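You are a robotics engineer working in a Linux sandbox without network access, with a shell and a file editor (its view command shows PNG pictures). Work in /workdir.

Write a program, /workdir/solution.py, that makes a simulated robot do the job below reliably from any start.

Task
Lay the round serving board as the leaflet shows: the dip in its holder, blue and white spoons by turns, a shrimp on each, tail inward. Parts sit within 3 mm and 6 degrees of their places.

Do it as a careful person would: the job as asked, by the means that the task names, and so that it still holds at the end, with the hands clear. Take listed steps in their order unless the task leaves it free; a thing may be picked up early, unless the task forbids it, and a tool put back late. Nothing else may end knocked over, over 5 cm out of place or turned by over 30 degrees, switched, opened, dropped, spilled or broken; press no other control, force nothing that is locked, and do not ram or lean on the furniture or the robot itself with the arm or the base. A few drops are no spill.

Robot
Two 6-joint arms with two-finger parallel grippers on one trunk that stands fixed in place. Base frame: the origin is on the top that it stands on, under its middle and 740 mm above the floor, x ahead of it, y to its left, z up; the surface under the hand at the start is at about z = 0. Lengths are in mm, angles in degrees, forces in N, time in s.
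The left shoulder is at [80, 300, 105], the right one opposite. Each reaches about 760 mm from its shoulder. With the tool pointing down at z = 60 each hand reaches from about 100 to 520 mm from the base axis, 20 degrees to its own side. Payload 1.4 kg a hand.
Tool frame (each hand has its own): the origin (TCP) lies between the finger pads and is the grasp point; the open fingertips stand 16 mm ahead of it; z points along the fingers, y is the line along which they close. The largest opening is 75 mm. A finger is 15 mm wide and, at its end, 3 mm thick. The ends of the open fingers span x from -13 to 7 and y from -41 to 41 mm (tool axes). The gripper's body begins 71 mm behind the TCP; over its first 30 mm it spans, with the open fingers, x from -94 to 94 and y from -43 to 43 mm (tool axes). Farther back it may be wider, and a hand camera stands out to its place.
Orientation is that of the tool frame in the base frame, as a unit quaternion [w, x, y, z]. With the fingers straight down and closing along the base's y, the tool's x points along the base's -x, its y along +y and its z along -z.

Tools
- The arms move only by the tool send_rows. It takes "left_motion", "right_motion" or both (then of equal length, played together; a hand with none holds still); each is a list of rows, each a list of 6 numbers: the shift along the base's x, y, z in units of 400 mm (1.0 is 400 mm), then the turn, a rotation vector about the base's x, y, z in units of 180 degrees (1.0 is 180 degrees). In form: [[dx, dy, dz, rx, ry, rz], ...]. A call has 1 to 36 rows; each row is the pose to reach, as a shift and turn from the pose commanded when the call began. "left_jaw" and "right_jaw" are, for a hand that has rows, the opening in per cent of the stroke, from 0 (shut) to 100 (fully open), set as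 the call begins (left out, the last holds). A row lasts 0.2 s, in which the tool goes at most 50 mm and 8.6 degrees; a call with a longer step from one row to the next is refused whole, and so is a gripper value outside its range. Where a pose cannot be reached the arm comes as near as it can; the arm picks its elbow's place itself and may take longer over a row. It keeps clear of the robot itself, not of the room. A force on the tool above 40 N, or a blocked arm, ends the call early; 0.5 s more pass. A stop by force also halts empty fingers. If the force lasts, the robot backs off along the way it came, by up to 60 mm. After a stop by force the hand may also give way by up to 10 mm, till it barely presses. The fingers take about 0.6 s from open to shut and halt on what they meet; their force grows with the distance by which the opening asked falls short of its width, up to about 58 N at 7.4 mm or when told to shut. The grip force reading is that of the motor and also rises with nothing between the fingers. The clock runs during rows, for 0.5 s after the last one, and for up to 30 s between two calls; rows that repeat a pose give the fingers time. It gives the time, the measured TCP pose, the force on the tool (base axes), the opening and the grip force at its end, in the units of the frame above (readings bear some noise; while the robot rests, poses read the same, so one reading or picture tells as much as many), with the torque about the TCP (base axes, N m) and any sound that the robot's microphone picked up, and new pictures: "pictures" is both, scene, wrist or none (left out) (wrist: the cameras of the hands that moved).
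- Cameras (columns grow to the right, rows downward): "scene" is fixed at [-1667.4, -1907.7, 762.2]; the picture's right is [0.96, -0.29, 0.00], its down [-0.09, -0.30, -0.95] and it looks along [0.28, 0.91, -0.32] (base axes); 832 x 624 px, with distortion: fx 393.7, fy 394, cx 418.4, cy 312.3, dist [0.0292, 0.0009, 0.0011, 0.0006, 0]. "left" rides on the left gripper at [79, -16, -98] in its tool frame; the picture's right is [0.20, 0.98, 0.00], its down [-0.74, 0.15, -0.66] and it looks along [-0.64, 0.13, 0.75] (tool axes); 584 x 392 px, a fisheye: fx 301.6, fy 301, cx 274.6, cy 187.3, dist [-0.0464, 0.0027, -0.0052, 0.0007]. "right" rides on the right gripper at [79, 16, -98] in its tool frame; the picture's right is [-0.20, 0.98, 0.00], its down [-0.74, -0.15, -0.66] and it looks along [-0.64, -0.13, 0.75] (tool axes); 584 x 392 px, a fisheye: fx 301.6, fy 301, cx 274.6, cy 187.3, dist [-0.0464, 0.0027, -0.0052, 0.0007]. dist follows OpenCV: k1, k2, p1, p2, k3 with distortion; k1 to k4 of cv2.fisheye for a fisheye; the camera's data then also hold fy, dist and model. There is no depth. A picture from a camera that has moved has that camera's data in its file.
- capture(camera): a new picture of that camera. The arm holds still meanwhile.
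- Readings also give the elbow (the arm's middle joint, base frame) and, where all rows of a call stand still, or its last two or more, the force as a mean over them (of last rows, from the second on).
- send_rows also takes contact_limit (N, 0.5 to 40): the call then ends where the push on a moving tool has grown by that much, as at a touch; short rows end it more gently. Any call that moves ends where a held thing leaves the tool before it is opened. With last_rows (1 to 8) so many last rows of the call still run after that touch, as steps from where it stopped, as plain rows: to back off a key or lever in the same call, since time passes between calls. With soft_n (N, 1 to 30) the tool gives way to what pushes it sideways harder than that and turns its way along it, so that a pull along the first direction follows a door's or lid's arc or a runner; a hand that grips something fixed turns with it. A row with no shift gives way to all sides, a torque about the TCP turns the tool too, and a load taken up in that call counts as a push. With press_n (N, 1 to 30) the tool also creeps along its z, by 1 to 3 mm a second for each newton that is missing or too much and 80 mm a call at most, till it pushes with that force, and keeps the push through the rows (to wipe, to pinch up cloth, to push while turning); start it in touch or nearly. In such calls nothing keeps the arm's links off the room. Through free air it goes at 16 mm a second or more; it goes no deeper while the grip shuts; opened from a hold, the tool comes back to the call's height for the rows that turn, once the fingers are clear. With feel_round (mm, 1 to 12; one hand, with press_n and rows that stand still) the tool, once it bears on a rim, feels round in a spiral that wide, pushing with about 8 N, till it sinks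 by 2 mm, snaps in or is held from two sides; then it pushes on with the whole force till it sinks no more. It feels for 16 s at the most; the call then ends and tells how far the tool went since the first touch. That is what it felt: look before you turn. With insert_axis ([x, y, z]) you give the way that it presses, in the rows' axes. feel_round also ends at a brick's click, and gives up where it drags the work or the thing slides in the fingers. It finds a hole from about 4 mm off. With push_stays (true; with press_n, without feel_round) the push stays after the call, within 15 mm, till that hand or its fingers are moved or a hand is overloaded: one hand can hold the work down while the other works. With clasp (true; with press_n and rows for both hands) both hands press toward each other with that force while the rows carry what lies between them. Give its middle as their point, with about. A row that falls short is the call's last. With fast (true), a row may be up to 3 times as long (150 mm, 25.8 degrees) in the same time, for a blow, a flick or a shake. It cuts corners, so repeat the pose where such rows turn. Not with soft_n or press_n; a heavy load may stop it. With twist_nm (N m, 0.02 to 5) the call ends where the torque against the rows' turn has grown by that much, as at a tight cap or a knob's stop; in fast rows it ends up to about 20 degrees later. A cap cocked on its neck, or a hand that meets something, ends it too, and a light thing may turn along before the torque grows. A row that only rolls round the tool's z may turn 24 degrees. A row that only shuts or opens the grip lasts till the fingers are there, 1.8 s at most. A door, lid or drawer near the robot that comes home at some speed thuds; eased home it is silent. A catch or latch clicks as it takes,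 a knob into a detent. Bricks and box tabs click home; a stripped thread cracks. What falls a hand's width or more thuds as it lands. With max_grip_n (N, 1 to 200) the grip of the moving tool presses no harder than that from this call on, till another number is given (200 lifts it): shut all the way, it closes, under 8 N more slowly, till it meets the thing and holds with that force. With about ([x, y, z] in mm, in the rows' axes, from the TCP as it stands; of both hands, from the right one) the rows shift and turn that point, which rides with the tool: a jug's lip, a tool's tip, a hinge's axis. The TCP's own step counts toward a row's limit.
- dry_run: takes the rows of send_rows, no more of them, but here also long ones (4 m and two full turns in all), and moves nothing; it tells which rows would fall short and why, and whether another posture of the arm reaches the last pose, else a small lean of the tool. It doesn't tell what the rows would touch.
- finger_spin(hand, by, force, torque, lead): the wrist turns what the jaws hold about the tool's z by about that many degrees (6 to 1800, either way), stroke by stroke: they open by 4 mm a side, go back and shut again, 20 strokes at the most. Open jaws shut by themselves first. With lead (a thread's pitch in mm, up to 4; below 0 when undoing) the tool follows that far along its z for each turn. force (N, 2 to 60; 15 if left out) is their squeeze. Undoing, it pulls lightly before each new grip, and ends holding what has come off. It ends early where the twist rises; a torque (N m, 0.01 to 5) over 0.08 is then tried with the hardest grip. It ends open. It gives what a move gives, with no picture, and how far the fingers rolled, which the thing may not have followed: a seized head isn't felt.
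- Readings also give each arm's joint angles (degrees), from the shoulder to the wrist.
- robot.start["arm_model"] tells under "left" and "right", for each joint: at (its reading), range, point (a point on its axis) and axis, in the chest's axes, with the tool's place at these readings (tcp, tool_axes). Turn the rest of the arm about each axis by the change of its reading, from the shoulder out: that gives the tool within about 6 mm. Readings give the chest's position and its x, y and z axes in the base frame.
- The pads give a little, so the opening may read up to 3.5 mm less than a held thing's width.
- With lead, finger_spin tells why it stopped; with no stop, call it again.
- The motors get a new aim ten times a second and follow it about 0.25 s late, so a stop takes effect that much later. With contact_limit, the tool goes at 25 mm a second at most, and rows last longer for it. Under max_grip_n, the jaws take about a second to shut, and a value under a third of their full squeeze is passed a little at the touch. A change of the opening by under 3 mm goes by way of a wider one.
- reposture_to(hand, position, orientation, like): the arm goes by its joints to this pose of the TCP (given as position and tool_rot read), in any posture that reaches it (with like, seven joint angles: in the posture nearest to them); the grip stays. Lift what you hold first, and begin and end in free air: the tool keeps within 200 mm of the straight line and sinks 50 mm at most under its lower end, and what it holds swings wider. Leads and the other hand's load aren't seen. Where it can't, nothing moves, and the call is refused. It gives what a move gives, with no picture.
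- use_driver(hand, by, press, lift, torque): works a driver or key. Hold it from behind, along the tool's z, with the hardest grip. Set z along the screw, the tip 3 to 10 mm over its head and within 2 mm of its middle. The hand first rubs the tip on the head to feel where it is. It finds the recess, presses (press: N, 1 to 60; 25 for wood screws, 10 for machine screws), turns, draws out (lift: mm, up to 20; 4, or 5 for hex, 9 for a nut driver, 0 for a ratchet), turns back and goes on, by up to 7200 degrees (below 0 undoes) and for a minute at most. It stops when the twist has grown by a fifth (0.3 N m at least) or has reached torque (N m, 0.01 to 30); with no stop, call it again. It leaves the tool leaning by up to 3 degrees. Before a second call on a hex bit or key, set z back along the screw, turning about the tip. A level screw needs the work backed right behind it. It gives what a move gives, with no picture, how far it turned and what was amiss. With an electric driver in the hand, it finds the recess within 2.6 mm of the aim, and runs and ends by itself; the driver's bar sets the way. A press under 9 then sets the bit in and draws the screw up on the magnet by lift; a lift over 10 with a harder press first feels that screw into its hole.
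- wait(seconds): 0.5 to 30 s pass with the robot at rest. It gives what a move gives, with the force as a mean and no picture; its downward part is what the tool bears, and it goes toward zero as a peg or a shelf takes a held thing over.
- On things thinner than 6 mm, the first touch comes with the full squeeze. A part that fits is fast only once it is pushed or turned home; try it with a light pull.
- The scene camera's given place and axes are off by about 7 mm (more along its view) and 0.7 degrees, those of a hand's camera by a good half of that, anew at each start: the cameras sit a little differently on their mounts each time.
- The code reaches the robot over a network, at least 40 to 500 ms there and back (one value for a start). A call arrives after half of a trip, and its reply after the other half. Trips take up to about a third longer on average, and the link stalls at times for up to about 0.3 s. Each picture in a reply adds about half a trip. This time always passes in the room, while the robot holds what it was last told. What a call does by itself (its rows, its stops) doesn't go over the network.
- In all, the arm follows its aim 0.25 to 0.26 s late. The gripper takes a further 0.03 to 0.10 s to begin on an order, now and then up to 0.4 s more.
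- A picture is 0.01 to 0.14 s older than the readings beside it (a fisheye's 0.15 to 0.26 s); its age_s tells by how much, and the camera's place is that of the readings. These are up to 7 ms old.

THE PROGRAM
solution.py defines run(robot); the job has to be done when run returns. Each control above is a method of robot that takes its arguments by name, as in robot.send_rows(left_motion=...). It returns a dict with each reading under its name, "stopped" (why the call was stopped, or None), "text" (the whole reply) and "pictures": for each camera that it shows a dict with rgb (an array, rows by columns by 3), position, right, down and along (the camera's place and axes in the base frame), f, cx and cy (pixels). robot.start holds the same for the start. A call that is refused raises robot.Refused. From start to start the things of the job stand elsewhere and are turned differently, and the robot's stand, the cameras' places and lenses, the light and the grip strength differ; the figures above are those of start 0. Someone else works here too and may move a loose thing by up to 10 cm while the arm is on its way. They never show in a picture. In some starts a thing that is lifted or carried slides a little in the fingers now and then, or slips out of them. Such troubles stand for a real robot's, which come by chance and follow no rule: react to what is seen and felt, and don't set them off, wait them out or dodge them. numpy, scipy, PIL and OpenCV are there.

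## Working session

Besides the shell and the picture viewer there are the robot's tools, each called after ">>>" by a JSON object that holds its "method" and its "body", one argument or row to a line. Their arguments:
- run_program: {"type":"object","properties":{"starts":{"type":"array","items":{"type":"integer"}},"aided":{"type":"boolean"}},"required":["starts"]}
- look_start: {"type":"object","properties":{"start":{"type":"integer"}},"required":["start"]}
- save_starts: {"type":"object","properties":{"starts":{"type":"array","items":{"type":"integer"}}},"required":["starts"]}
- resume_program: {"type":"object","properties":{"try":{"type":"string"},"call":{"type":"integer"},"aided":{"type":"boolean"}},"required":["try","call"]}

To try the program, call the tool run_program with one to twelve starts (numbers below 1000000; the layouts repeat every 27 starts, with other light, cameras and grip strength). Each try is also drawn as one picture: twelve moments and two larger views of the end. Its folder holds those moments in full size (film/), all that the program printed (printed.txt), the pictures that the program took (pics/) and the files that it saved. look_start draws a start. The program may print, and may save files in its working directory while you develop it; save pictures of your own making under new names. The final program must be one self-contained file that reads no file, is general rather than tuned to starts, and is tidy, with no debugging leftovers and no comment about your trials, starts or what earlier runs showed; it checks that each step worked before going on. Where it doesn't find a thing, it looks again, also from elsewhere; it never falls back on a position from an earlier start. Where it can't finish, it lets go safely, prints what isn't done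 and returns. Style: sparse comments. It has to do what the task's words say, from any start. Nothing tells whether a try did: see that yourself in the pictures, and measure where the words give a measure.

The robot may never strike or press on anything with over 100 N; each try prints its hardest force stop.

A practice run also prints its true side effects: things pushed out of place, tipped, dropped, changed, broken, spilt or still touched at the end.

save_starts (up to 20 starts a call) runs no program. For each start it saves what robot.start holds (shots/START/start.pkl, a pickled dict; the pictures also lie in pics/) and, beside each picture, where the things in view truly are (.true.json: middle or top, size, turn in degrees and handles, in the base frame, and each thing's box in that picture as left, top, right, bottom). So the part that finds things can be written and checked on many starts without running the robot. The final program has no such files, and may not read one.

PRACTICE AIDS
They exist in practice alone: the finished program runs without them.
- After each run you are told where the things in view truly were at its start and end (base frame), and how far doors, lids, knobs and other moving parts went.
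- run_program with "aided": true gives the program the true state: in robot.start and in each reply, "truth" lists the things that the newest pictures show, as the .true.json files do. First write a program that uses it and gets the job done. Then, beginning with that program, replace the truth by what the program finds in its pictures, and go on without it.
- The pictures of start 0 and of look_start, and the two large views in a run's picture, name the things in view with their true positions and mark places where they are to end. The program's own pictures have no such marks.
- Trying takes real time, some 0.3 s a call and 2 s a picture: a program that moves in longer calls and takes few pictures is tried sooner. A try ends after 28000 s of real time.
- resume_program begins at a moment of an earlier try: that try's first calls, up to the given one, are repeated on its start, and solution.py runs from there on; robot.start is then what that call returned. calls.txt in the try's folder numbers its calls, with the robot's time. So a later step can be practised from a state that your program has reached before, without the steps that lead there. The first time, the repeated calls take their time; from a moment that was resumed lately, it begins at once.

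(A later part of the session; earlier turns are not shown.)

```bash
cd /workdir; cat src/70_scene.py; cat src/60_plan.py
```

```text
# Getting to know the table

SWEEP = np.array([
    (0, -25, 22, 83, 0, 0), (-35, -25, 30, 80, 0, 15), (-70, -22, 22, 83, 10, 0),
    (-100, -25, 30, 83, 0, 0), (-60, 8, -12, 83, -10, -20), (-22, 10, -15, 80, 12, 15),
    (22, 10, -15, 80, -12, -15), (60, 8, -12, 83, 10, 20), (100, -25, 30, 83, 0, 0),
    (70, -22, 22, 83, -10, 0), (35, -25, 30, 80, 0, -15)])
FOUND = .62


class Scene:
    def __init__(self, robot):
        self.arms = [Arm(robot, side) for side in ("left", "right")]
        self.board, self.parts, self.leaflets = None, [], []
        self.bare, self.clutter = np.ones(TABLE.shape[:2]), np.zeros((1, 3))

    def of(self, kind):
        return [part for part in self.parts if part.kind == kind]

    def things(self):
        return [thing for thing in [self.board, *self.parts, *self.leaflets] if thing is not None]

    def space(self, *without):
        things = [thing for thing in self.things() if thing not in without]
        return Space(things, self.clutter, {arm: parked(arm) for arm in self.arms})

    def travel(self, arm, goal, without=(), load=None, opening=None):
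        space = self.space(*without)
        for other in self.arms:
            if other is not arm and abs(other.aim - parked(other)).max() > 3:
                drive({other: paced(space.route(other, parked(other)))})
        drive({arm: paced(space.route(arm, goal, load), 1 if load is None else .8)}, opening)

    def look(self, arm):
        reply = drive({arm: [arm.aim]}, pictures="wrist")
        view = View(arm, reply["pictures"][arm.side])
        view.mask(self.blocking(arm))
        return view

    def blocking(self, arm):
        other = self.arms[arm is self.arms[0]]
        return [(POLE[:, :3], POLE[:, 3]), *other.balls(other.q, other.opening)]

    def nearest(self, place):
        return min(self.arms, key=lambda arm: norm(arm.foot[:3, 3] - place))

    def look_at(self, arm, place, distance, count):
        views = []
        for posture in vantages(self.space(), arm, place, distance, count):
            with contextlib.suppress(Trouble):
                self.travel(arm, posture, opening=STROKE)
                views.append(self.look(arm))
        return views

    def sweep(self):
        """Looks round with both arms; learns each camera's grey and its place on the hand."""
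        views, blocking = [], []
        for posture in SWEEP:
            paths = {arm: [*paced(np.linspace(arm.aim, posture, 40)), posture, posture] for arm in self.arms}
            with contextlib.suppress(Trouble):
                reply = drive(paths, STROKE, pictures="wrist")
                views += [View(arm, reply["pictures"][arm.side]) for arm in self.arms]
                blocking += [self.blocking(arm) for arm in self.arms]
        drive({arm: paced(np.linspace(arm.aim, parked(arm), 40)) for arm in self.arms})
        for arm in self.arms:
            learn_camera([view for view in views if view.arm is arm])
        for view, balls in zip(views, blocking):
            view.update()
            view.mask(balls)
        return views

    def spot_board(self, views):
        for place in patches(views, TABLE, "board")[:6]:
            for view in sorted(views, key=lambda view: -view.clearness(place, BOARD_RADIUS))[:3]:
                pose = board_in(view, shift(*place) @ turn(2, np.arange(0, 60, 6)))
                if pose is not None:
                    return shift(*pose[:2, 3]) @ turn(2, yaw_of(pose))
        return None

    def follow_board(self, views):
        """Finds the board, with what is on it, where it has been moved to."""
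        board = self.board

        def fit(pose, view):
            board.move(pose)
            return agreement(view.sights([board, *board.riders], 2), board, *board.riders)

        for _ in self.roam(views, board.middle, .5):
            for place in patches(views, TABLE, "board")[:2]:
                disc = Thing("disc", shift(*place), board.shape)
                disc.hidden_below = board.hidden_below
                try_out(views, disc, lying(disc), (30, 16, 8, 4))
                view = max(views, key=lambda view: view.clearness(disc.middle, BOARD_RADIUS))
                board.move(max(disc.pose @ turn(2, np.arange(0, 360, 2)), key=lambda pose: fit(pose, view)))
                if try_out(views, board, lying(board)) > FOUND:
                    return
        raise Astray("the board is not to be seen")

    def chart(self, views):
        """Maps the bare table, the leaflets, and all that is neither bare nor known."""
        self.bare = top_view(views, TABLE, "table", 0)[1]
        self.leaflets = [leaflet for leaflet in find_leaflets(self.bare, views) if not any(
            (abs(apply(inv(leaflet.pose), [part.middle])[0, :2] - (95, 0)) < (95, 190)).all() for part in self.parts)]
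        strange = TABLE[::3, ::3][cv2.erode(cv2.blur(self.bare, (5, 5)), np.ones((7, 7)))[::3, ::3] < .2]
        strange = strange[(strange[:, 0] > 170) | (abs(strange[:, 1]) > 450) & (strange[:, 0] > 60)]
        for thing in self.things():
            # The tray lies round the shrimps and is low.
            margin = {"shrimp": 190, "leaflet": 70}.get(thing.kind, 50)
            strange = strange[cKDTree(apply(thing.pose, skin(thing.kind))[:, :2]).query(strange[:, :2])[0] > margin]
        self.clutter = np.vstack([strange + (0, 0, height) for height in (15, 40, 65, 90, 110)])

    def survey(self):
        views = self.sweep()
        self.chart(views)
        for _ in self.roam(views, np.array([300.0, 0, 0]), 2):
            pose = self.spot_board(views)
            if pose is not None:
                break
        else:
            raise Trouble("the board is not to be seen")
        self.board = Thing("board", pose)
        for arm in self.arms:
            views += self.look_at(arm, self.board.middle, 260, 8)
        calibrate(views, self.board, self.arms)
        for _ in range(2):
            for kind in PARTS:
                self.find(views, kind)
            adjust(views, {t: lying(t) for t in [self.board, *self.parts]}, arms=self.arms)
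        self.chart(views)
        for kind in PARTS:
            if len(self.of(kind)) < PARTS[kind]:
                self.search(kind, np.mean([t.middle for t in self.of(kind) or [self.board]], 0), views)
        adjust(views, {t: lying(t) for t in [self.board, *self.parts]}, (3, 2), self.arms)
        self.chart(views)
        note('survey', self, views)

    def find(self, views, kind):
        """Adds the parts of this kind that the views show. Returns places worth a closer look."""
        doubtful = []
        if len(self.of(kind)) == PARTS[kind] or not views:
            return doubtful
        on_board = norm(TABLE - self.board.pose[:3, 3], axis=2, keepdims=True) < BOARD_RADIUS
        for place in patches(views, TABLE + on_board * (0, 0, BOARD_TOP), kind)[:25]:
            if any(norm(part.pose[:2, 3] - place[:2]) < 18 for part in self.of(kind)):
                continue
            thing, score = recognise(views, kind, place)
            if score < .35 or any(apart(part.pose, thing.pose) < 22 for part in self.of(kind)):
                continue
            if score < FOUND:
                doubtful.append((-score, *thing.middle))
                continue
            self.parts.append(thing)
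            if len(self.of(kind)) == PARTS[kind]:
                break
        return [np.array(entry[1:]) for entry in sorted(doubtful)]

    def roam(self, views, around, enough, hints=()):
        """Adds views of the hinted places, then of all that are not yet seen well, nearest first."""
        grid = corners(np.arange(20, 600, 140), np.arange(-840, 841, 140), [15])
        grid = sorted(grid, key=lambda place: norm(place - around))
        visited = []
        while True:
            yield
            unseen = (p for p in grid if max((view.clearness(p, 70) for view in views), default=0) < enough)
            place = next((p for p in itertools.chain(hints, unseen) if all(norm(p - v) > 30 for v in visited)), None)
            if place is None or len(visited) > 30:
                return
            visited.append(place)
            arm = self.nearest(place)
            if norm(arm.foot[:2, 3] - place[:2]) < 680:
                views += self.look_at(arm, place, 220, 2)

    def search(self, kind, around, views):
        hints = [] if views else [around]
        for _ in self.roam(views, around, .3, hints):
            hints[:] = self.find(views, kind)[:2] or hints
            if len(self.of(kind)) == PARTS[kind]:
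                return


def learn_camera(views):
    arm = views[0].arm
    pixels = np.vstack([view.rgb[10:150:6, 120:430:6].reshape(-1, 3) for view in views])
    grey = np.percentile(pixels, 30, axis=0)
    for bounds in [((-.9, -.2, -.25), (.4, .16, .2), (.1, .1, .1))] * 2 + [COLOURS["table"]]:
        grey = np.median(pixels[likeness(tones(pixels / grey), np.array(bounds)) > .5], 0)
    arm.grey = grey.astype(np.float32)
    mean = copy.copy(views[0])
    mean.rgb = np.mean([view.rgb for view in views], 0)
    mean.free = mean.free * (np.arange(len(mean.free)) < 270)[:, None]
    fingers = Thing("hand", mean.tool, finger_shape(STROKE))
    adjust([mean], {fingers: np.array([8, 8, 8, .3, .3, .3])}, (24, 12, 6, 3, 2, 2), slack=RIGID)
    arm.mount = inv(fingers.pose) @ mean.pose


def calibrate(views, board, arms):
    """Calibrates the arms on the board: roughly by its pose in each view, then by its edges."""
    poses = [(view, board_in(view, [board.pose])) for view in views if view.shows(board)]
    poses = [(view, inv(view.pose) @ pose) for view, pose in poses if pose is not None]

    def unpack(x):
        return dict(zip(arms, CAL_MEAN + x[3:].reshape(2, -1) * CAL_SPREAD)), nudge(board.pose, [*x[:2], 0, 0, 0, x[2]])

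    def misses(x):
        cal, pose = unpack(x)
        return np.concatenate([x[3:]] + [
            between(pose, v.arm.tool(v.q, cal[v.arm]) @ v.arm.camera_mount(cal[v.arm]) @ seen) / (2, 2, 2, 1, 1, 1)
            for v, seen in poses])

    cal, board.pose = unpack(least_squares(misses, np.zeros(3 + 2 * len(CAL_MEAN)), loss="soft_l1", max_nfev=15).x)
    for arm in arms:
        arm.cal = cal[arm]
    for view in views:
        view.update()
    adjust(views, {board: lying(board)}, (8, 4, 2), arms)


# Room to move in

POLE = np.vstack([beads((0, 0, 0, 53), (0, 0, 36, 55), 4), beads((0, 0, 55, 48), (0, 0, 90, 36), 3),
                  beads((0, 0, 105, 20), (-150, 0, 555, 20), 30)])
FOOT = np.vstack([beads((0, 0, -105, 43), (0, 0, -60, 42), 5), beads((0, 0, -40, 38), (0, 0, 0, 38), 3)])


def gap(balls, others):
    (centres, radii), (other_centres, other_radii) = balls, others
    squares = ((centres**2).sum(-1)[..., None] + (other_centres**2).sum(-1)[..., None, :]
               - 2 * centres @ np.swapaxes(other_centres, -1, -2))
    return (np.sqrt(abs(squares)) - radii[:, None] - other_radii).min((-1, -2))


def joined(groups):
    return np.concatenate([g[0] for g in groups], -2), np.concatenate([g[1] for g in groups])


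class Space:
    """What an arm has to keep clear of: things, clutter, the table and the robot."""

    def __init__(self, things, clutter, postures):
        self.tree = cKDTree(np.vstack([apply(t.pose, skin(t.kind)) for t in things] + [clutter]))
        self.postures = postures

    def room(self, arm, q, opening, load=None):
        """Clearance at these joint angles, negative also beyond the joints' range."""
        within = joint_room(q) > 1.5
        room = joint_room(q) / 2 - 40
        if not within.any():
            return room
        upper, fore, wrist, hand = arm.balls(q[within], opening)
        if load is not None:
            hand = joined([hand, (apply(arm.tool(q[within]), load), np.full(len(load), 2.0))])
        moving = joined([fore, wrist, hand])
        fixed = [(POLE[:, :3], POLE[:, 3])] + [(apply(a.base(), FOOT[:, :3]), FOOT[:, 3]) for a in self.postures]
        for other, posture in self.postures.items():
            if other is not arm:
                fixed += [(c[::2], r[::2] + 12) for c, r in other.balls(posture, STROKE)]
        things = self.tree.query(moving[0], distance_upper_bound=80)[0]
        room[within] = np.min([(np.minimum(things, moving[0][..., 2]) - moving[1]).min(-1),
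                               1.5 * gap(moving, joined(fixed)) - 4, 1.5 * gap(hand, upper) - 4], 0)
        return np.minimum(room, 38)

    def route(self, arm, goal, load=None):
        """A dense joint path to the goal. With a load, the tool turns only about the vertical."""
        ends = np.array([arm.aim, goal])
        a, b = (to_polar(inv(arm.foot) @ tool) for tool in arm.tool(ends))
        spare = self.room(arm, ends, arm.opening, load) - 1

        def through(knots):
            legs = map(np.linspace, [a, *knots], [*knots, b], (10, 18, 18, 10))
            return arm.solve(arm.foot @ from_polar(np.vstack(list(legs))))

        def lack(path, plenty=26):
            away = abs(np.nan_to_num(path)[:, None] - ends).max(2)
            wanted = np.minimum((spare + 1.5 * away).min(1), plenty)
            return np.maximum(wanted - self.room(arm, path, arm.opening, load), 0)

        def trials():
            for radius, rise in itertools.product((None, 300, 240, 380, 190), (None, 0, 30, 60)):
                knots = np.linspace(a, b, 3)
                knots[:, 1] = radius or knots[:, 1]
                knots[:, 2] = knots[:, 2] if rise is None else knots[:, 2].max() + rise
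                yield knots
            scale = np.array([20, 40, 30, 25, 10, 6]) * (np.arange(6) < (6 if load is None else 4))
            for _ in range(400):
                yield best + RANDOM.normal(0, scale, (3, 6)) * (RANDOM.random((3, 6)) < .35)

        if load is None and not lack(np.linspace(*ends, 40)).any():
            return np.linspace(*ends, 40)
        best, least = None, np.inf
        for knots in trials():
            amiss = norm(lack(through(knots)))
            if amiss < least:
                best, least = knots, amiss
            if least < 2:
                break
        if lack(through(best), 14).max() > 6:
            raise Trouble(f"the {arm.side} arm has no clear way")
        return through(best)


# Grasps

WIDTH = {"holder": 56.5, "dip": 48.0, "blue spoon": 44.0, "white spoon": 44.0, "shrimp": 26.5}
# Height of the gripped spot on the part, and how far the fingers reach past it.
BITE = {"holder": (24, 14), "dip": (38, 8), "blue spoon": (18, 9), "white spoon": (18, 9), "shrimp": (0, 3.5)}
# How deep a part sinks into what bears it.
DEPTH = {"holder": 6, "dip": 17, "blue spoon": 6, "white spoon": 6, "shrimp": 0}
FINGERTIP = 13.0
HOVER = 60.0


def parked(arm):
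    return np.array([90.0 * arm.sign, 8, -12, 83, 0, 0])


def gape(kind, askew=False):
    return min(WIDTH[kind] + (14 if kind == "shrimp" else 20) + 30 * askew, 70 if askew else STROKE)


@functools.cache
def grasps(kind, askew=False):
    """Tool poses in the part's frame, and what each costs. Those askew only serve to fetch it."""
    height, past = BITE[kind]
    flips, leans = ((0,) if kind in ROUND else (0, 180)), ((-14, 0, 14) if kind == "shrimp" else (0,))
    if askew:
        flips, leans, past = np.add.outer(flips, (-55, -42, -28, -14, 0, 14, 28, 42, 55)).ravel(), (-9, 0, 9), past - 2
    flip, lean, pitch = corners(flips, leans, np.arange(-40, 25 if kind == "shrimp" else 41, 8)).T
    poses = shift(z=height) @ turn(2, flip) @ turn(0, lean) @ turn(1, pitch) @ DOWN @ shift(2, 0, past - FINGERTIP)
    return poses, ((pitch - 6) / 24)**2 + (lean / 12)**2 + (wrap(flip, 180) / 20)**2


def raised(arm, tool, rise=HOVER):
    """Poses above the given ones: out from under a shoulder, drawn in where the arm is too short."""
    inward = (arm.foot[:3, 3] - tool[..., :3, 3]) * (1, 1, 0)
    dodge = np.clip(165 - norm(inward, axis=-1, keepdims=True), 0, 35) * (rise > 30)
    best = None
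    for back in (40, 25, 12, -dodge):
        pose = shift(*np.moveaxis((back * unit(inward) + (0, 0, HOVER)) * rise / HOVER, -1, 0)) @ tool
        within = joint_room(arm.solve(pose)) > 3
        best = pose if best is None else np.where(within[..., None, None], pose, best)
    return best


def lift(arm, depth=0):
    tool = arm.tool()
    arm.glide(raised(arm, tool, max(depth, 6) + 8), raised(arm, tool))


def effort(space, arm, tools, opening, depth):
    """What it costs to stand at these tool poses and to come down on them; inf if it can't be done."""
    shape, tools = tools.shape[:-2], tools.reshape(-1, 4, 4)
    cost = np.full(len(tools), np.inf)
    q = arm.solve(tools)
    plumb = arm.solve(shift(z=max(depth, 6) + 8) @ tools)
    at = np.flatnonzero((joint_room(q) > 3) & (joint_room(plumb) > 1.5))
    room = space.room(arm, q[at], opening)
    at, room = at[room > 1.5], room[room > 1.5]
    above = arm.solve(raised(arm, tools[at]))
    for part in (.35, 1):
        room = np.minimum(room, space.room(arm, q[at] + part * (above - q[at]), opening))
    stops = np.minimum(joint_room(q[at]), joint_room(above))
    cost[at] = np.where(room > 1.5, 4 / np.maximum(room, 1) + 4 / np.maximum(stops, 1), np.inf)
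    for snag in arm.snags:
        cost[at] += 3 * np.exp(-(norm(q[at] - snag, axis=1) / 20)**2)
    return cost.reshape(shape)


def stances(space, arm, kind, pose, grips, opening):
    """For each grip on a part at this pose: the cheapest tool pose, and its cost."""
    spins = turn(2, np.arange(0, 360, 15) if kind in ROUND else [0])
    tools = pose @ spins[:, None] @ grips
    cost = effort(space, arm, tools, opening, DEPTH[kind])
    return tools[cost.argmin(0), np.arange(len(grips))], cost.min(0)


def vantages(space, arm, place, distance, count):
    """Postures, as unlike as may be, from which the camera looks down on the place."""
    yaw, pitch, roll, right, down, far = RANDOM.uniform(
        (-115, -35, -25, -.4, -.42, .9), (115, 25, 25, .4, -.15, 1.6), (8000, 6)).T
    way = place - arm.foot[:3, 3]
    tools = turn(2, bearing(way[1], way[0]) + yaw) @ turn(1, pitch) @ turn(0, roll) @ DOWN
    cameras = tools @ arm.camera_mount()
    rays = np.einsum("nij,nj->ni", cameras[:, :3, :3], unit(np.c_[right, down, np.ones(len(far))]))
    tools[:, :3, 3] = place - rays * distance * far[:, None] - cameras[:, :3, 3]
    q = arm.solve(tools)
    at = np.flatnonzero((joint_room(q) > 5) & (tools[:, 2, 3] > 110) & (rays[:, 2] < -.5))[:700]
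    at = at[space.room(arm, q[at], STROKE) > 35]
    if not len(at):
        return []
    q, sharpness = q[at], rays[at, 2]**2 / far[at]**2
    poses = np.array([arm.tool(q, arm.cal + .01 * step) for step in np.eye(18, len(arm.cal), -1) * CAL_SPREAD])
    slopes = ((poses[1:] - poses[0])[..., :3, :] * (200, 200, 200, 1)).reshape(17, len(q), 12) / .01
    gains = np.einsum("ink,jnk,n->nij", slopes, slopes, sharpness)
    chosen, fresh = [], np.ones(len(q), bool)
    while len(chosen) < count and fresh.any():
        chosen.append((np.linalg.slogdet(np.eye(17) + gains[chosen].sum(0) + gains)[1] * fresh).argmax())
        fresh &= norm(q - q[chosen[-1]], axis=1) > 28
    tour, left = [arm.aim], list(q[chosen])
    while left:
        tour.append(left.pop(np.argmin([norm(posture - tour[-1]) for posture in left])))
    return tour[1:]
```

```bash
cd /workdir; cat src/10_geometry.py src/20_kinematics.py src/30_arm.py src/40_shapes.py
```

```text
"""Lays the round serving board: holder, dip, blue spoons, white spoons, shrimps.

The arms first look over the table and calibrate themselves on what they see. Each part is then
found by its outline, carried level, measured in the fingers, set down and checked.
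Lengths are in mm, angles in degrees; a pose is a 4 x 4 matrix.
"""
import contextlib
import copy
import functools
import itertools

import cv2
import numpy as np
from scipy.ndimage import gaussian_filter1d
from scipy.optimize import least_squares, linear_sum_assignment
from scipy.spatial import ConvexHull, cKDTree
from scipy.spatial.transform import Rotation

norm = np.linalg.norm
inv = np.linalg.inv
RANDOM = np.random.default_rng(0)


class Trouble(Exception):
    """A step did not work out."""


class Astray(Trouble):
    """A thing is not where it was taken to be."""


# Geometry

def turn(axis, angle):
    a = np.radians(angle)
    i, j = (axis + 1) % 3, (axis + 2) % 3
    pose = np.tile(np.eye(4), np.shape(a) + (1, 1))
    pose[..., i, i] = pose[..., j, j] = np.cos(a)
    pose[..., j, i] = np.sin(a)
    pose[..., i, j] = -np.sin(a)
    return pose


def shift(x=0.0, y=0.0, z=0.0):
    pose = np.tile(np.eye(4), np.broadcast(x, y, z).shape + (1, 1))
    pose[..., 0, 3], pose[..., 1, 3], pose[..., 2, 3] = x, y, z
    return pose


def frame(rotation, position):
    pose = shift(*position)
    pose[:3, :3] = rotation.as_matrix()
    return pose


def apply(pose, points):
    return np.asarray(points) @ np.swapaxes(pose[..., :3, :3], -1, -2) + pose[..., None, :3, 3]


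def nudge(pose, step):
    """The pose shifted by step[:3] and turned about its own origin by step[3:], in outer axes."""
    moved = pose.copy()
    moved[:3, :3] = cv2.Rodrigues(np.radians(np.asarray(step[3:], float)))[0] @ pose[:3, :3]
    moved[:3, 3] += step[:3]
    return moved


def between(a, b):
    """The step that nudges pose a to pose b."""
    spin = Rotation.from_matrix(b[:3, :3] @ a[:3, :3].T).as_rotvec(degrees=True)
    return np.r_[b[:3, 3] - a[:3, 3], spin]


def wrap(angle, period=360):
    return (angle + period / 2) % period - period / 2


def bearing(y, x):
    return np.degrees(np.arctan2(y, x))


def yaw_of(pose):
    return bearing(pose[..., 1, 0], pose[..., 0, 0])


def tilt_of(pose):
    return np.degrees(np.arccos(np.clip(pose[..., 2, 2], -1, 1)))


def level(pose, height):
    return shift(*pose[:2, 3], height) @ turn(2, yaw_of(pose))


def unit(v):
    return v / (norm(v, axis=-1, keepdims=True) + 1e-12)


def apart(a, b):
    return norm(a[:2, 3] - b[:2, 3])


# Kinematics, in the frame of an arm's foot at shoulder height

UPPER, FORE, FORE_RISE, WRIST, CRANK, HAND = 264.0, 245.0, 60.0, 74.0, 44.0, 166.3
JOINT_MIN = np.array([-148, -88, -88, -88, -88, -118.0])
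JOINT_MAX = np.array([148, 118, 85, 88, 88, 118.0])
DOWN = turn(1, 180)
STROKE = 75.0


def links(q):
    """Poses of upper arm, forearm, wrist and tool."""
    q = np.moveaxis(np.asarray(q, float), -1, 0)
    upper = turn(2, q[0]) @ shift(20) @ turn(1, q[1])
    fore = upper @ shift(z=UPPER) @ turn(1, q[2])
    wrist = fore @ shift(FORE, 0, FORE_RISE) @ turn(1, q[3])
    roll = wrist @ shift(WRIST) @ turn(2, q[4]) @ turn(0, q[5])
    return upper, fore, wrist, roll @ (shift(HAND, 0, -CRANK) @ turn(1, 90))


def wrist_centre(tool):
    return tool[..., :3, 3] - CRANK * tool[..., :3, 0] - HAND * tool[..., :3, 2]


def joints_for(tool):
    """Joint angles for tool poses, NaN beyond reach."""
    w = wrist_centre(tool)
    swing = bearing(w[..., 1], w[..., 0])
    m = turn(2, -swing) @ tool @ turn(1, -90)
    pitch = np.arctan2(-m[..., 2, 0], m[..., 0, 0])
    r = np.hypot(w[..., 0], w[..., 1]) - 20 - WRIST * np.cos(pitch)
    z = w[..., 2] + WRIST * np.sin(pitch)
    fore, span = np.hypot(FORE, FORE_RISE), np.hypot(r, z)
    with np.errstate(invalid="ignore"):
        lean = np.arccos((UPPER**2 + span**2 - fore**2) / (2 * UPPER * span))
        bend = np.arccos((span**2 - UPPER**2 - fore**2) / (2 * UPPER * fore))
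    shoulder = bearing(r, z) - np.degrees(lean)
    elbow = np.degrees(bend) - bearing(FORE, FORE_RISE)
    side = np.degrees(np.arcsin(np.clip(m[..., 1, 0], -1, 1)))
    roll = bearing(-m[..., 1, 2], m[..., 1, 1])
    return np.stack([swing, shoulder, elbow, np.degrees(pitch) - shoulder - elbow, side, roll], -1)


def joint_room(q):
    """Degrees left to the nearest joint stop or to a stretched elbow."""
    room = np.minimum(q - JOINT_MIN, JOINT_MAX - q).min(-1)
    return np.nan_to_num(np.minimum(room, q[..., 2] + 66), nan=-90)


def to_polar(tool):
    """Wrist bearing and radius, tool height, tool yaw against the arm, tool pitch and roll."""
    w = wrist_centre(tool)
    swing = bearing(w[1], w[0])
    yaw, pitch, roll = Rotation.from_matrix((tool @ DOWN)[:3, :3]).as_euler("ZYX", degrees=True)
    return np.array([swing, np.hypot(w[0], w[1]), tool[2, 3], wrap(yaw - swing), pitch, roll])


def from_polar(polar):
    swing, radius, height, yaw, pitch, roll = np.moveaxis(polar, -1, 0)
    tool = turn(2, swing + yaw) @ turn(1, pitch) @ turn(0, roll) @ DOWN
    w = wrist_centre(tool)
    a = np.radians(swing)
    return shift(radius * np.cos(a) - w[..., 0], radius * np.sin(a) - w[..., 1], height) @ tool


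def beads(a, b, count):
    """Balls (x, y, z, radius) strung from a to b."""
    return np.linspace(a, b, count)


UPPER_BALLS = beads((0, 0, 0, 38), (0, 0, UPPER, 36), 12)
FORE_BALLS = np.vstack([[(25, 0, 30, 42)], beads((60, 0, 60, 36), (FORE, 0, 60, 34), 7)])
WRIST_BALLS = np.array([(37, 0, 0, 33), (40, 0, 40, 26), (74, 0, 45, 31), (74, 0, 72, 33)])


def hand_balls(opening, sign):
    finger = np.vstack([
        beads((-5, 1.3, 10.5, 2.5), (4, 1.3, 10.5, 2.5), 3),
        beads((-12, 2, 3, 3), (4, 2, 3, 3), 4),
        beads((-22, 3.5, -9, 4), (3, 3.5, -9, 4), 4),
        beads((-32, 6, -23, 6), (1, 6, -23, 6), 4),
        beads((-48, 10, -40, 9), (-1, 10, -40, 9), 4),
        beads((-87, 14, -63, 12), (-3, 14, -63, 12), 6)]) + (0, opening / 2, 0, 0)
    side = np.vstack([finger, beads((-80, 30, -82, 15), (-8, 30, -82, 15), 4)])
    return np.vstack([side, side * (1, -1, 1, 1),
                      beads((-44, 0, -105, 32), (-44, 0, -HAND, 32), 3),
                      beads((0, 0, -125, 9), (60, -12 * sign, -116, 9), 4),
                      [(87, -17 * sign, -108, 21)]])


# One arm: its readings, its calibration and its moves

# Calibration: joint zeros (6), camera mount (6), foot shift (3), foot tilt (2) and the lens
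# (focal length, its excess in y, centre (2), distortion).
CAL_MEAN = np.array([.2, .5, -.1, 0, 0, 0, 0, 0, 0, -.1, -.1, .1, 0, 0, -2.4, .1, -.85, -.45, -.3, .85, -.4, 0])
CAL_SPREAD = np.array([.5, .4, .45, 2.4, 2, 2.4, .3, .3, .3, .2, .2, .2, 9, 3, 2.6, .25, .4, .5, .2, .6, .6, .002])
TIP = shift(0, .3, 1.3)
BACKLASH = np.array([.15, .02, 0, .03, .07, .06])
FRICTION = np.array([.28, .55, .52, .42, .45, .37])


class Arm:
    def __init__(self, robot, side):
        self.robot, self.side = robot, side
        self.sign = s = 1 if side == "left" else -1
        self.foot = shift(60, 300 * s, 105)
        axes = [[.2034 * s, -.7385, -.6428], [.9791, .1534 * s, .1334 * s], [0, -.6565, .7543]]
        self.mount = frame(Rotation.from_matrix(axes), (78.5, -16.3 * s, -99.8))
        self.grey = np.full(3, 80, np.float32)
        self.cal = CAL_MEAN.copy()
        self.play, self.trim, self.drag = np.zeros((3, 6))
        self.q, self.snags = None, []
        self.read(robot.start)
        self.aim = self.q.copy()

    def read(self, reply, path=()):
        s, side = self.sign, self.side
        a = reply[side + "_joint angles"]
        direct = np.array([-s * a[0], a[1], a[3] - 90, a[4], s * (a[5] - 90), -s * a[6]])
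        probe = links(direct + np.vstack([np.zeros(6), .1 * np.eye(6)]))[3][:, :3, 3]
        slope = (probe[1:] - probe[0]) / .1
        miss = reply[side + "_position"] - self.foot[:3, 3] - probe[0]
        q = direct + np.linalg.solve(slope @ slope.T + 12 * np.eye(6), slope @ miss)
        if self.q is not None:
            link = self.q + self.play
            for row in path:
                passed = np.clip(link, row - BACKLASH, row + BACKLASH)
                link = np.where(abs(row - q) > 1.2, passed, link)
            self.play = np.clip(link - q, -BACKLASH, BACKLASH)
        self.q = q
        self.opening = reply[side + "_gripper_width"]

    def base(self, cal=None):
        cal = self.cal if cal is None else cal
        return nudge(self.foot, np.r_[cal[12:17], 0])

    def camera_mount(self, cal=None):
        return nudge(np.eye(4), (self.cal if cal is None else cal)[6:12]) @ self.mount

    def bias(self, q, cal=None):
        """True minus read joint angles: zero offsets and droop."""
        bias = np.zeros(np.shape(q)) + (self.cal if cal is None else cal)[:6]
        pitch = np.radians(q[..., 1:4].sum(-1))
        bias[..., 1] += .24 * np.sin(np.radians(q[..., 1]))
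        bias[..., 3] += .6 * np.cos(pitch)
        bias[..., 4] -= .36 * np.sin(np.radians(q[..., 4])) * np.sin(pitch)
        return bias

    def tool(self, q=None, cal=None):
        """The true pose of the tool at these (or the present) readings."""
        q = self.q + self.play if q is None else q
        return self.base(cal) @ links(q + self.bias(q, cal))[3] @ TIP

    def solve(self, tool):
        q = joints_for(inv(self.base()) @ tool @ inv(TIP))
        return q - self.bias(q - self.cal[:6])

    def balls(self, q, opening):
        """Centres and radii of the balls that cover upper arm, forearm, wrist and hand."""
        groups = UPPER_BALLS, FORE_BALLS, WRIST_BALLS, hand_balls(opening, self.sign)
        poses = [self.base() @ link for link in links(q + self.bias(q))]
        poses[3] = poses[3] @ TIP
        return [(apply(pose, group[:, :3]), group[:, 3]) for pose, group in zip(poses, groups)]

    def rows(self, path):
        poses = links(np.vstack([self.aim, path]))[3]
        return [(between(poses[0], pose) / np.repeat([400, 180], 3)).tolist() for pose in poses[1:]]

    def friction(self):
        return FRICTION + np.eye(6)[1] * .6 * np.sin(np.radians(max(self.q[1], -20)))

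    def glide(self, *tools):
        """Goes straight from pose to pose, each joint's aim ahead of it by its friction."""
        legs = zip([self.tool(self.q), *tools], tools)
        path = self.solve(np.array([nudge(a, k / 11 * between(a, b)) for a, b in legs for k in range(1, 12)]))
        if joint_room(path).min() < -1.5:
            raise Trouble(f"the {self.side} arm is too short")
        rows = paced(np.vstack([self.q, path]), .35)
        ahead = rows + self.friction() * np.clip((rows - np.vstack([self.q, rows[:-1]])) / .1, -1, 1)
        self.trim, self.drag = np.zeros((2, 6))
        drive({self: np.clip([*ahead, ahead[-1], rows[-1]], JOINT_MIN, JOINT_MAX)})

    def correct(self, held, miss):
        """Nudges the frame held, chiefly by the wrist. What a joint falls short adds to its next aim."""
        poses = self.tool(self.q + .1 * np.eye(7, 6, -1)) @ held
        slope = np.stack([between(poses[0], pose) for pose in poses[1:]], 1) / .1
        scale, ease = np.array([.3, .3, .5, .9, .9, .5]), np.array([.15, .5, .2, .7, .7, 1.5])
        gain = slope * ease / scale[:, None]
        step = ease * np.linalg.solve(gain.T @ gain + np.eye(6), gain.T @ (miss / scale))
        step /= max(1, abs(step).max() / 2.5)
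        wish, sense = self.q + step, step / (abs(step) + .12)
        drive({self: np.clip([wish + self.trim + sense * (self.friction() + self.drag)] * 3, JOINT_MIN, JOINT_MAX)})
        self.trim = np.clip(self.trim + .35 * (wish - self.q), -.8, .8)
        self.drag = np.clip(self.drag + .4 * sense * (wish - self.q), -.3, .3)

    def set_jaws(self, opening, **options):
        drive({self: [self.aim] * 2}, opening, **options)


def paced(path, pace=1.0):
    """Rows along a dense joint path, short enough for the robot, and eased at both ends."""
    tool, step, swing = links(path)[3], 42 * pace, 7.8 * pace
    cosine = (np.einsum("nij,nij->n", tool[1:, :3, :3], tool[:-1, :3, :3]) - 1) / 2
    cost = np.max([norm(np.diff(tool[:, :3, 3], axis=0), axis=1) / step,
                   np.degrees(np.arccos(np.clip(cosine, -1, 1))) / swing,
                   abs(np.diff(path, axis=0)).max(1) / (1.3 * swing)], 0)
    run = np.r_[0, np.cumsum(cost + 1e-9)]
    total = run[-1]
    marks = [total]
    if total > .8:
        marks = np.r_[np.linspace(.4, total - .3, int(np.ceil(total - .7)) + 1), total]
    return np.stack([np.interp(marks, run, joint) for joint in path.T], 1)


def drive(paths, opening=None, **options):
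    """Sends joint paths ({arm: rows}) and returns the last reply. Raises Trouble on a stop."""
    count = max(len(path) for path in paths.values())
    pictures = options.pop("pictures", "none")
    for begin in range(0, count, 36):
        index = np.arange(begin, min(begin + 36, count))
        parts = {arm: np.asarray(path)[np.minimum(index, len(path) - 1)]
                 for arm, path in paths.items()}
        for arm, part in parts.items():
            options[arm.side + "_motion"] = arm.rows(part)
            if opening is not None and begin == 0:
                options[arm.side + "_jaw"] = float(np.clip(100 * opening / STROKE, 0, 100))
            else:
                options.pop(arm.side + "_jaw", None)
        reply = arm.robot.send_rows(pictures=pictures if begin + 36 >= count else "none", **options)
        amiss = reply["stopped"]
        for arm, part in parts.items():
            before = arm.q
            arm.read(reply, () if reply["stopped"] else part)
            arm.aim = arm.q.copy() if reply["stopped"] else part[-1].copy()
            if "out of reach" in reply["text"] and abs(arm.aim - arm.q).max() > 1.2:
                arm.aim = arm.q + FRICTION * np.clip(arm.q - before, -1, 1)
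                amiss = f"the {arm.side} arm fell short"
        if amiss:
            raise Trouble(amiss)
    return reply


# The things: convex pieces, each with the colour that it shows at its outline

BOARD_RADIUS, BOARD_TOP, SEAT_RING, SEAT_FLOOR = 135.0, 23.0, 98.0, 17.0


def ring(a, b, z, count=36):
    t = np.linspace(0, 2 * np.pi, count, endpoint=False)
    return np.stack([a * np.cos(t), b * np.sin(t), np.full(count, z)], 1)


def lathe(profile, stretch=1.0, count=36):
    return np.vstack([ring(stretch * r, r, z, count) for r, z in profile])


def roll_shape(sections):
    return np.vstack([ring(r, .93 * r, x, 20)[:, [2, 0, 1]] + (0, 0, z) for x, r, z in sections])


def corners(xs, ys, zs):
    return np.array(list(itertools.product(xs, ys, zs)), float)


def spoon_shape(colour):
    bowl = np.vstack([ring(*size) for size in (
        (33, 21.9, 19.5), (33.2, 22, 18.3), (31.1, 20.2, 10.8), (27.6, 17.5, 6.8), (22, 13.2, 0))])
    handle = [corners([x], [-y, y], [z - 2.1, z]) for x, y, z in (
        (31, 7.7, 17.7), (42, 6.9, 24.9), (52, 6.7, 30.3), (62, 7.3, 33),
        (72, 8.2, 34), (81, 8.2, 32.9), (84.8, 3.2, 33.2))]
    return [(colour, bowl)] + [(colour, np.vstack(pair)) for pair in zip(handle, handle[1:])]


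def shrimp_shape():
    body = roll_shape([(-22, 11.1, 0), (-16, 13.5, 0), (16, 13.3, 0), (22, 10.8, 0)])
    neck = roll_shape([(-21, 7.9, -.4), (-35, 3.5, 6.9)])
    fin = np.array([(x, y, 6.7 - .49 * (x + 35) + z) for z in (-.8, .8) for x, y in (
        (-34, 0), (-35, 3.1), (-41, 7.8), (-46.1, 8.9), (-49.2, 6), (-47.7, 0))])
    return [("crust", body), ("flesh", neck), ("red", fin), ("red", fin * (1, -1, 1))]


def finger_shape(opening):
    cuts = [np.vstack([corners([x0], [y, y0], [z]), corners([x1], [y, y1], [z])])
            for z, x0, x1, y, y0, y1 in (
                (13.05, -3.8, 3.8, 0, 2, 2), (12.05, -7.1, 6.3, 0, 2.6, 2.6),
                (-13.15, -28.7, 5.6, .7, 6.7, 7.4), (-55.15, -66.3, 6, 3.5, 22, 24.5),
                (-72, -100, 7, 3.5, 24, 27))]
    return [("black", (np.vstack(piece) + (0, opening / 2, 0)) * (1, side, 1))
            for side in (-1, 1) for piece in (cuts[:3], cuts[2:])]


def rim(a, b, z, poses=np.eye(4)):
    """Points on the edge of a hollow, and directions along it."""
    along = ring(-b, -a, 0) @ turn(2, 90)[:3, :3] @ np.swapaxes(poses[..., :3, :3], -1, -2)
    return np.c_[apply(poses, ring(a, b, z)).reshape(-1, 3), along.reshape(-1, 3)]


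RIMS = {
    "board": ("wood", np.vstack([rim(23.5, 23.5, BOARD_TOP),
                                 rim(23.35, 14.5, BOARD_TOP, turn(2, 60 * np.arange(6)) @ shift(SEAT_RING))])),
    "holder": ("lip", rim(25.5, 25.5, 27.8)),
    "dip": ("white", rim(21.65, 21.65, 41)),
}
SHAPES = {
    "board": [("wood", lathe([(134.7, BOARD_TOP - 1.15), (134.7, 0)], count=120))],
    "leaflet": [("white", np.vstack([corners([-6, 190], [-220, 220], [0]), corners([184], [-220, 220], [265])]))],
    "holder": [("copper", lathe([(28.7, 27.8), (28.1, 7)])), ("copper", lathe([(21, 7), (21, .8)]))],
    "dip": [("white", lathe([(24.3, 41), (24.1, 1.4)]))],
    "blue spoon": spoon_shape("blue"),
    "white spoon": spoon_shape("white"),
    "shrimp": shrimp_shape(),
}
PARTS = {"holder": 1, "dip": 1, "blue spoon": 3, "white spoon": 3, "shrimp": 6}
REST_HEIGHT = {"shrimp": 13.5}
ROUND = ("holder", "dip")


@functools.cache
def skin(kind):
    """Points that cover a thing's surface."""
    step = {"board": 7.0, "leaflet": 12.0}.get(kind, 4.0)
    cover = []
    for _, points in SHAPES[kind]:
        grid = corners(*(np.arange(lo, hi + step, step) for lo, hi in zip(points.min(0), points.max(0))))
        faces = ConvexHull(points).equations
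        depth = grid @ faces[:, :3].T + faces[:, 3]
        near = abs(depth.max(1)) <= step / 2
        cover += [points, (grid - depth.max(1)[:, None] * faces[depth.argmax(1), :3])[near]]
    return np.vstack(cover)


class Thing:
    def __init__(self, kind, pose, shape=None):
        self.kind, self.pose = kind, pose
        self.shape = shape or SHAPES[kind]
        self.points = np.vstack([points for _, points in self.shape])
        self.hidden_below = BOARD_TOP - 3 if kind == "board" else -np.inf
        self.seat, self.riders = None, []

    def move(self, pose):
        for rider in self.riders:
            rider.pose = pose @ inv(self.pose) @ rider.pose
        self.pose = pose

    @property
    def middle(self):
        return apply(self.pose, [(self.points.min(0) + self.points.max(0)) / 2])[0]
```

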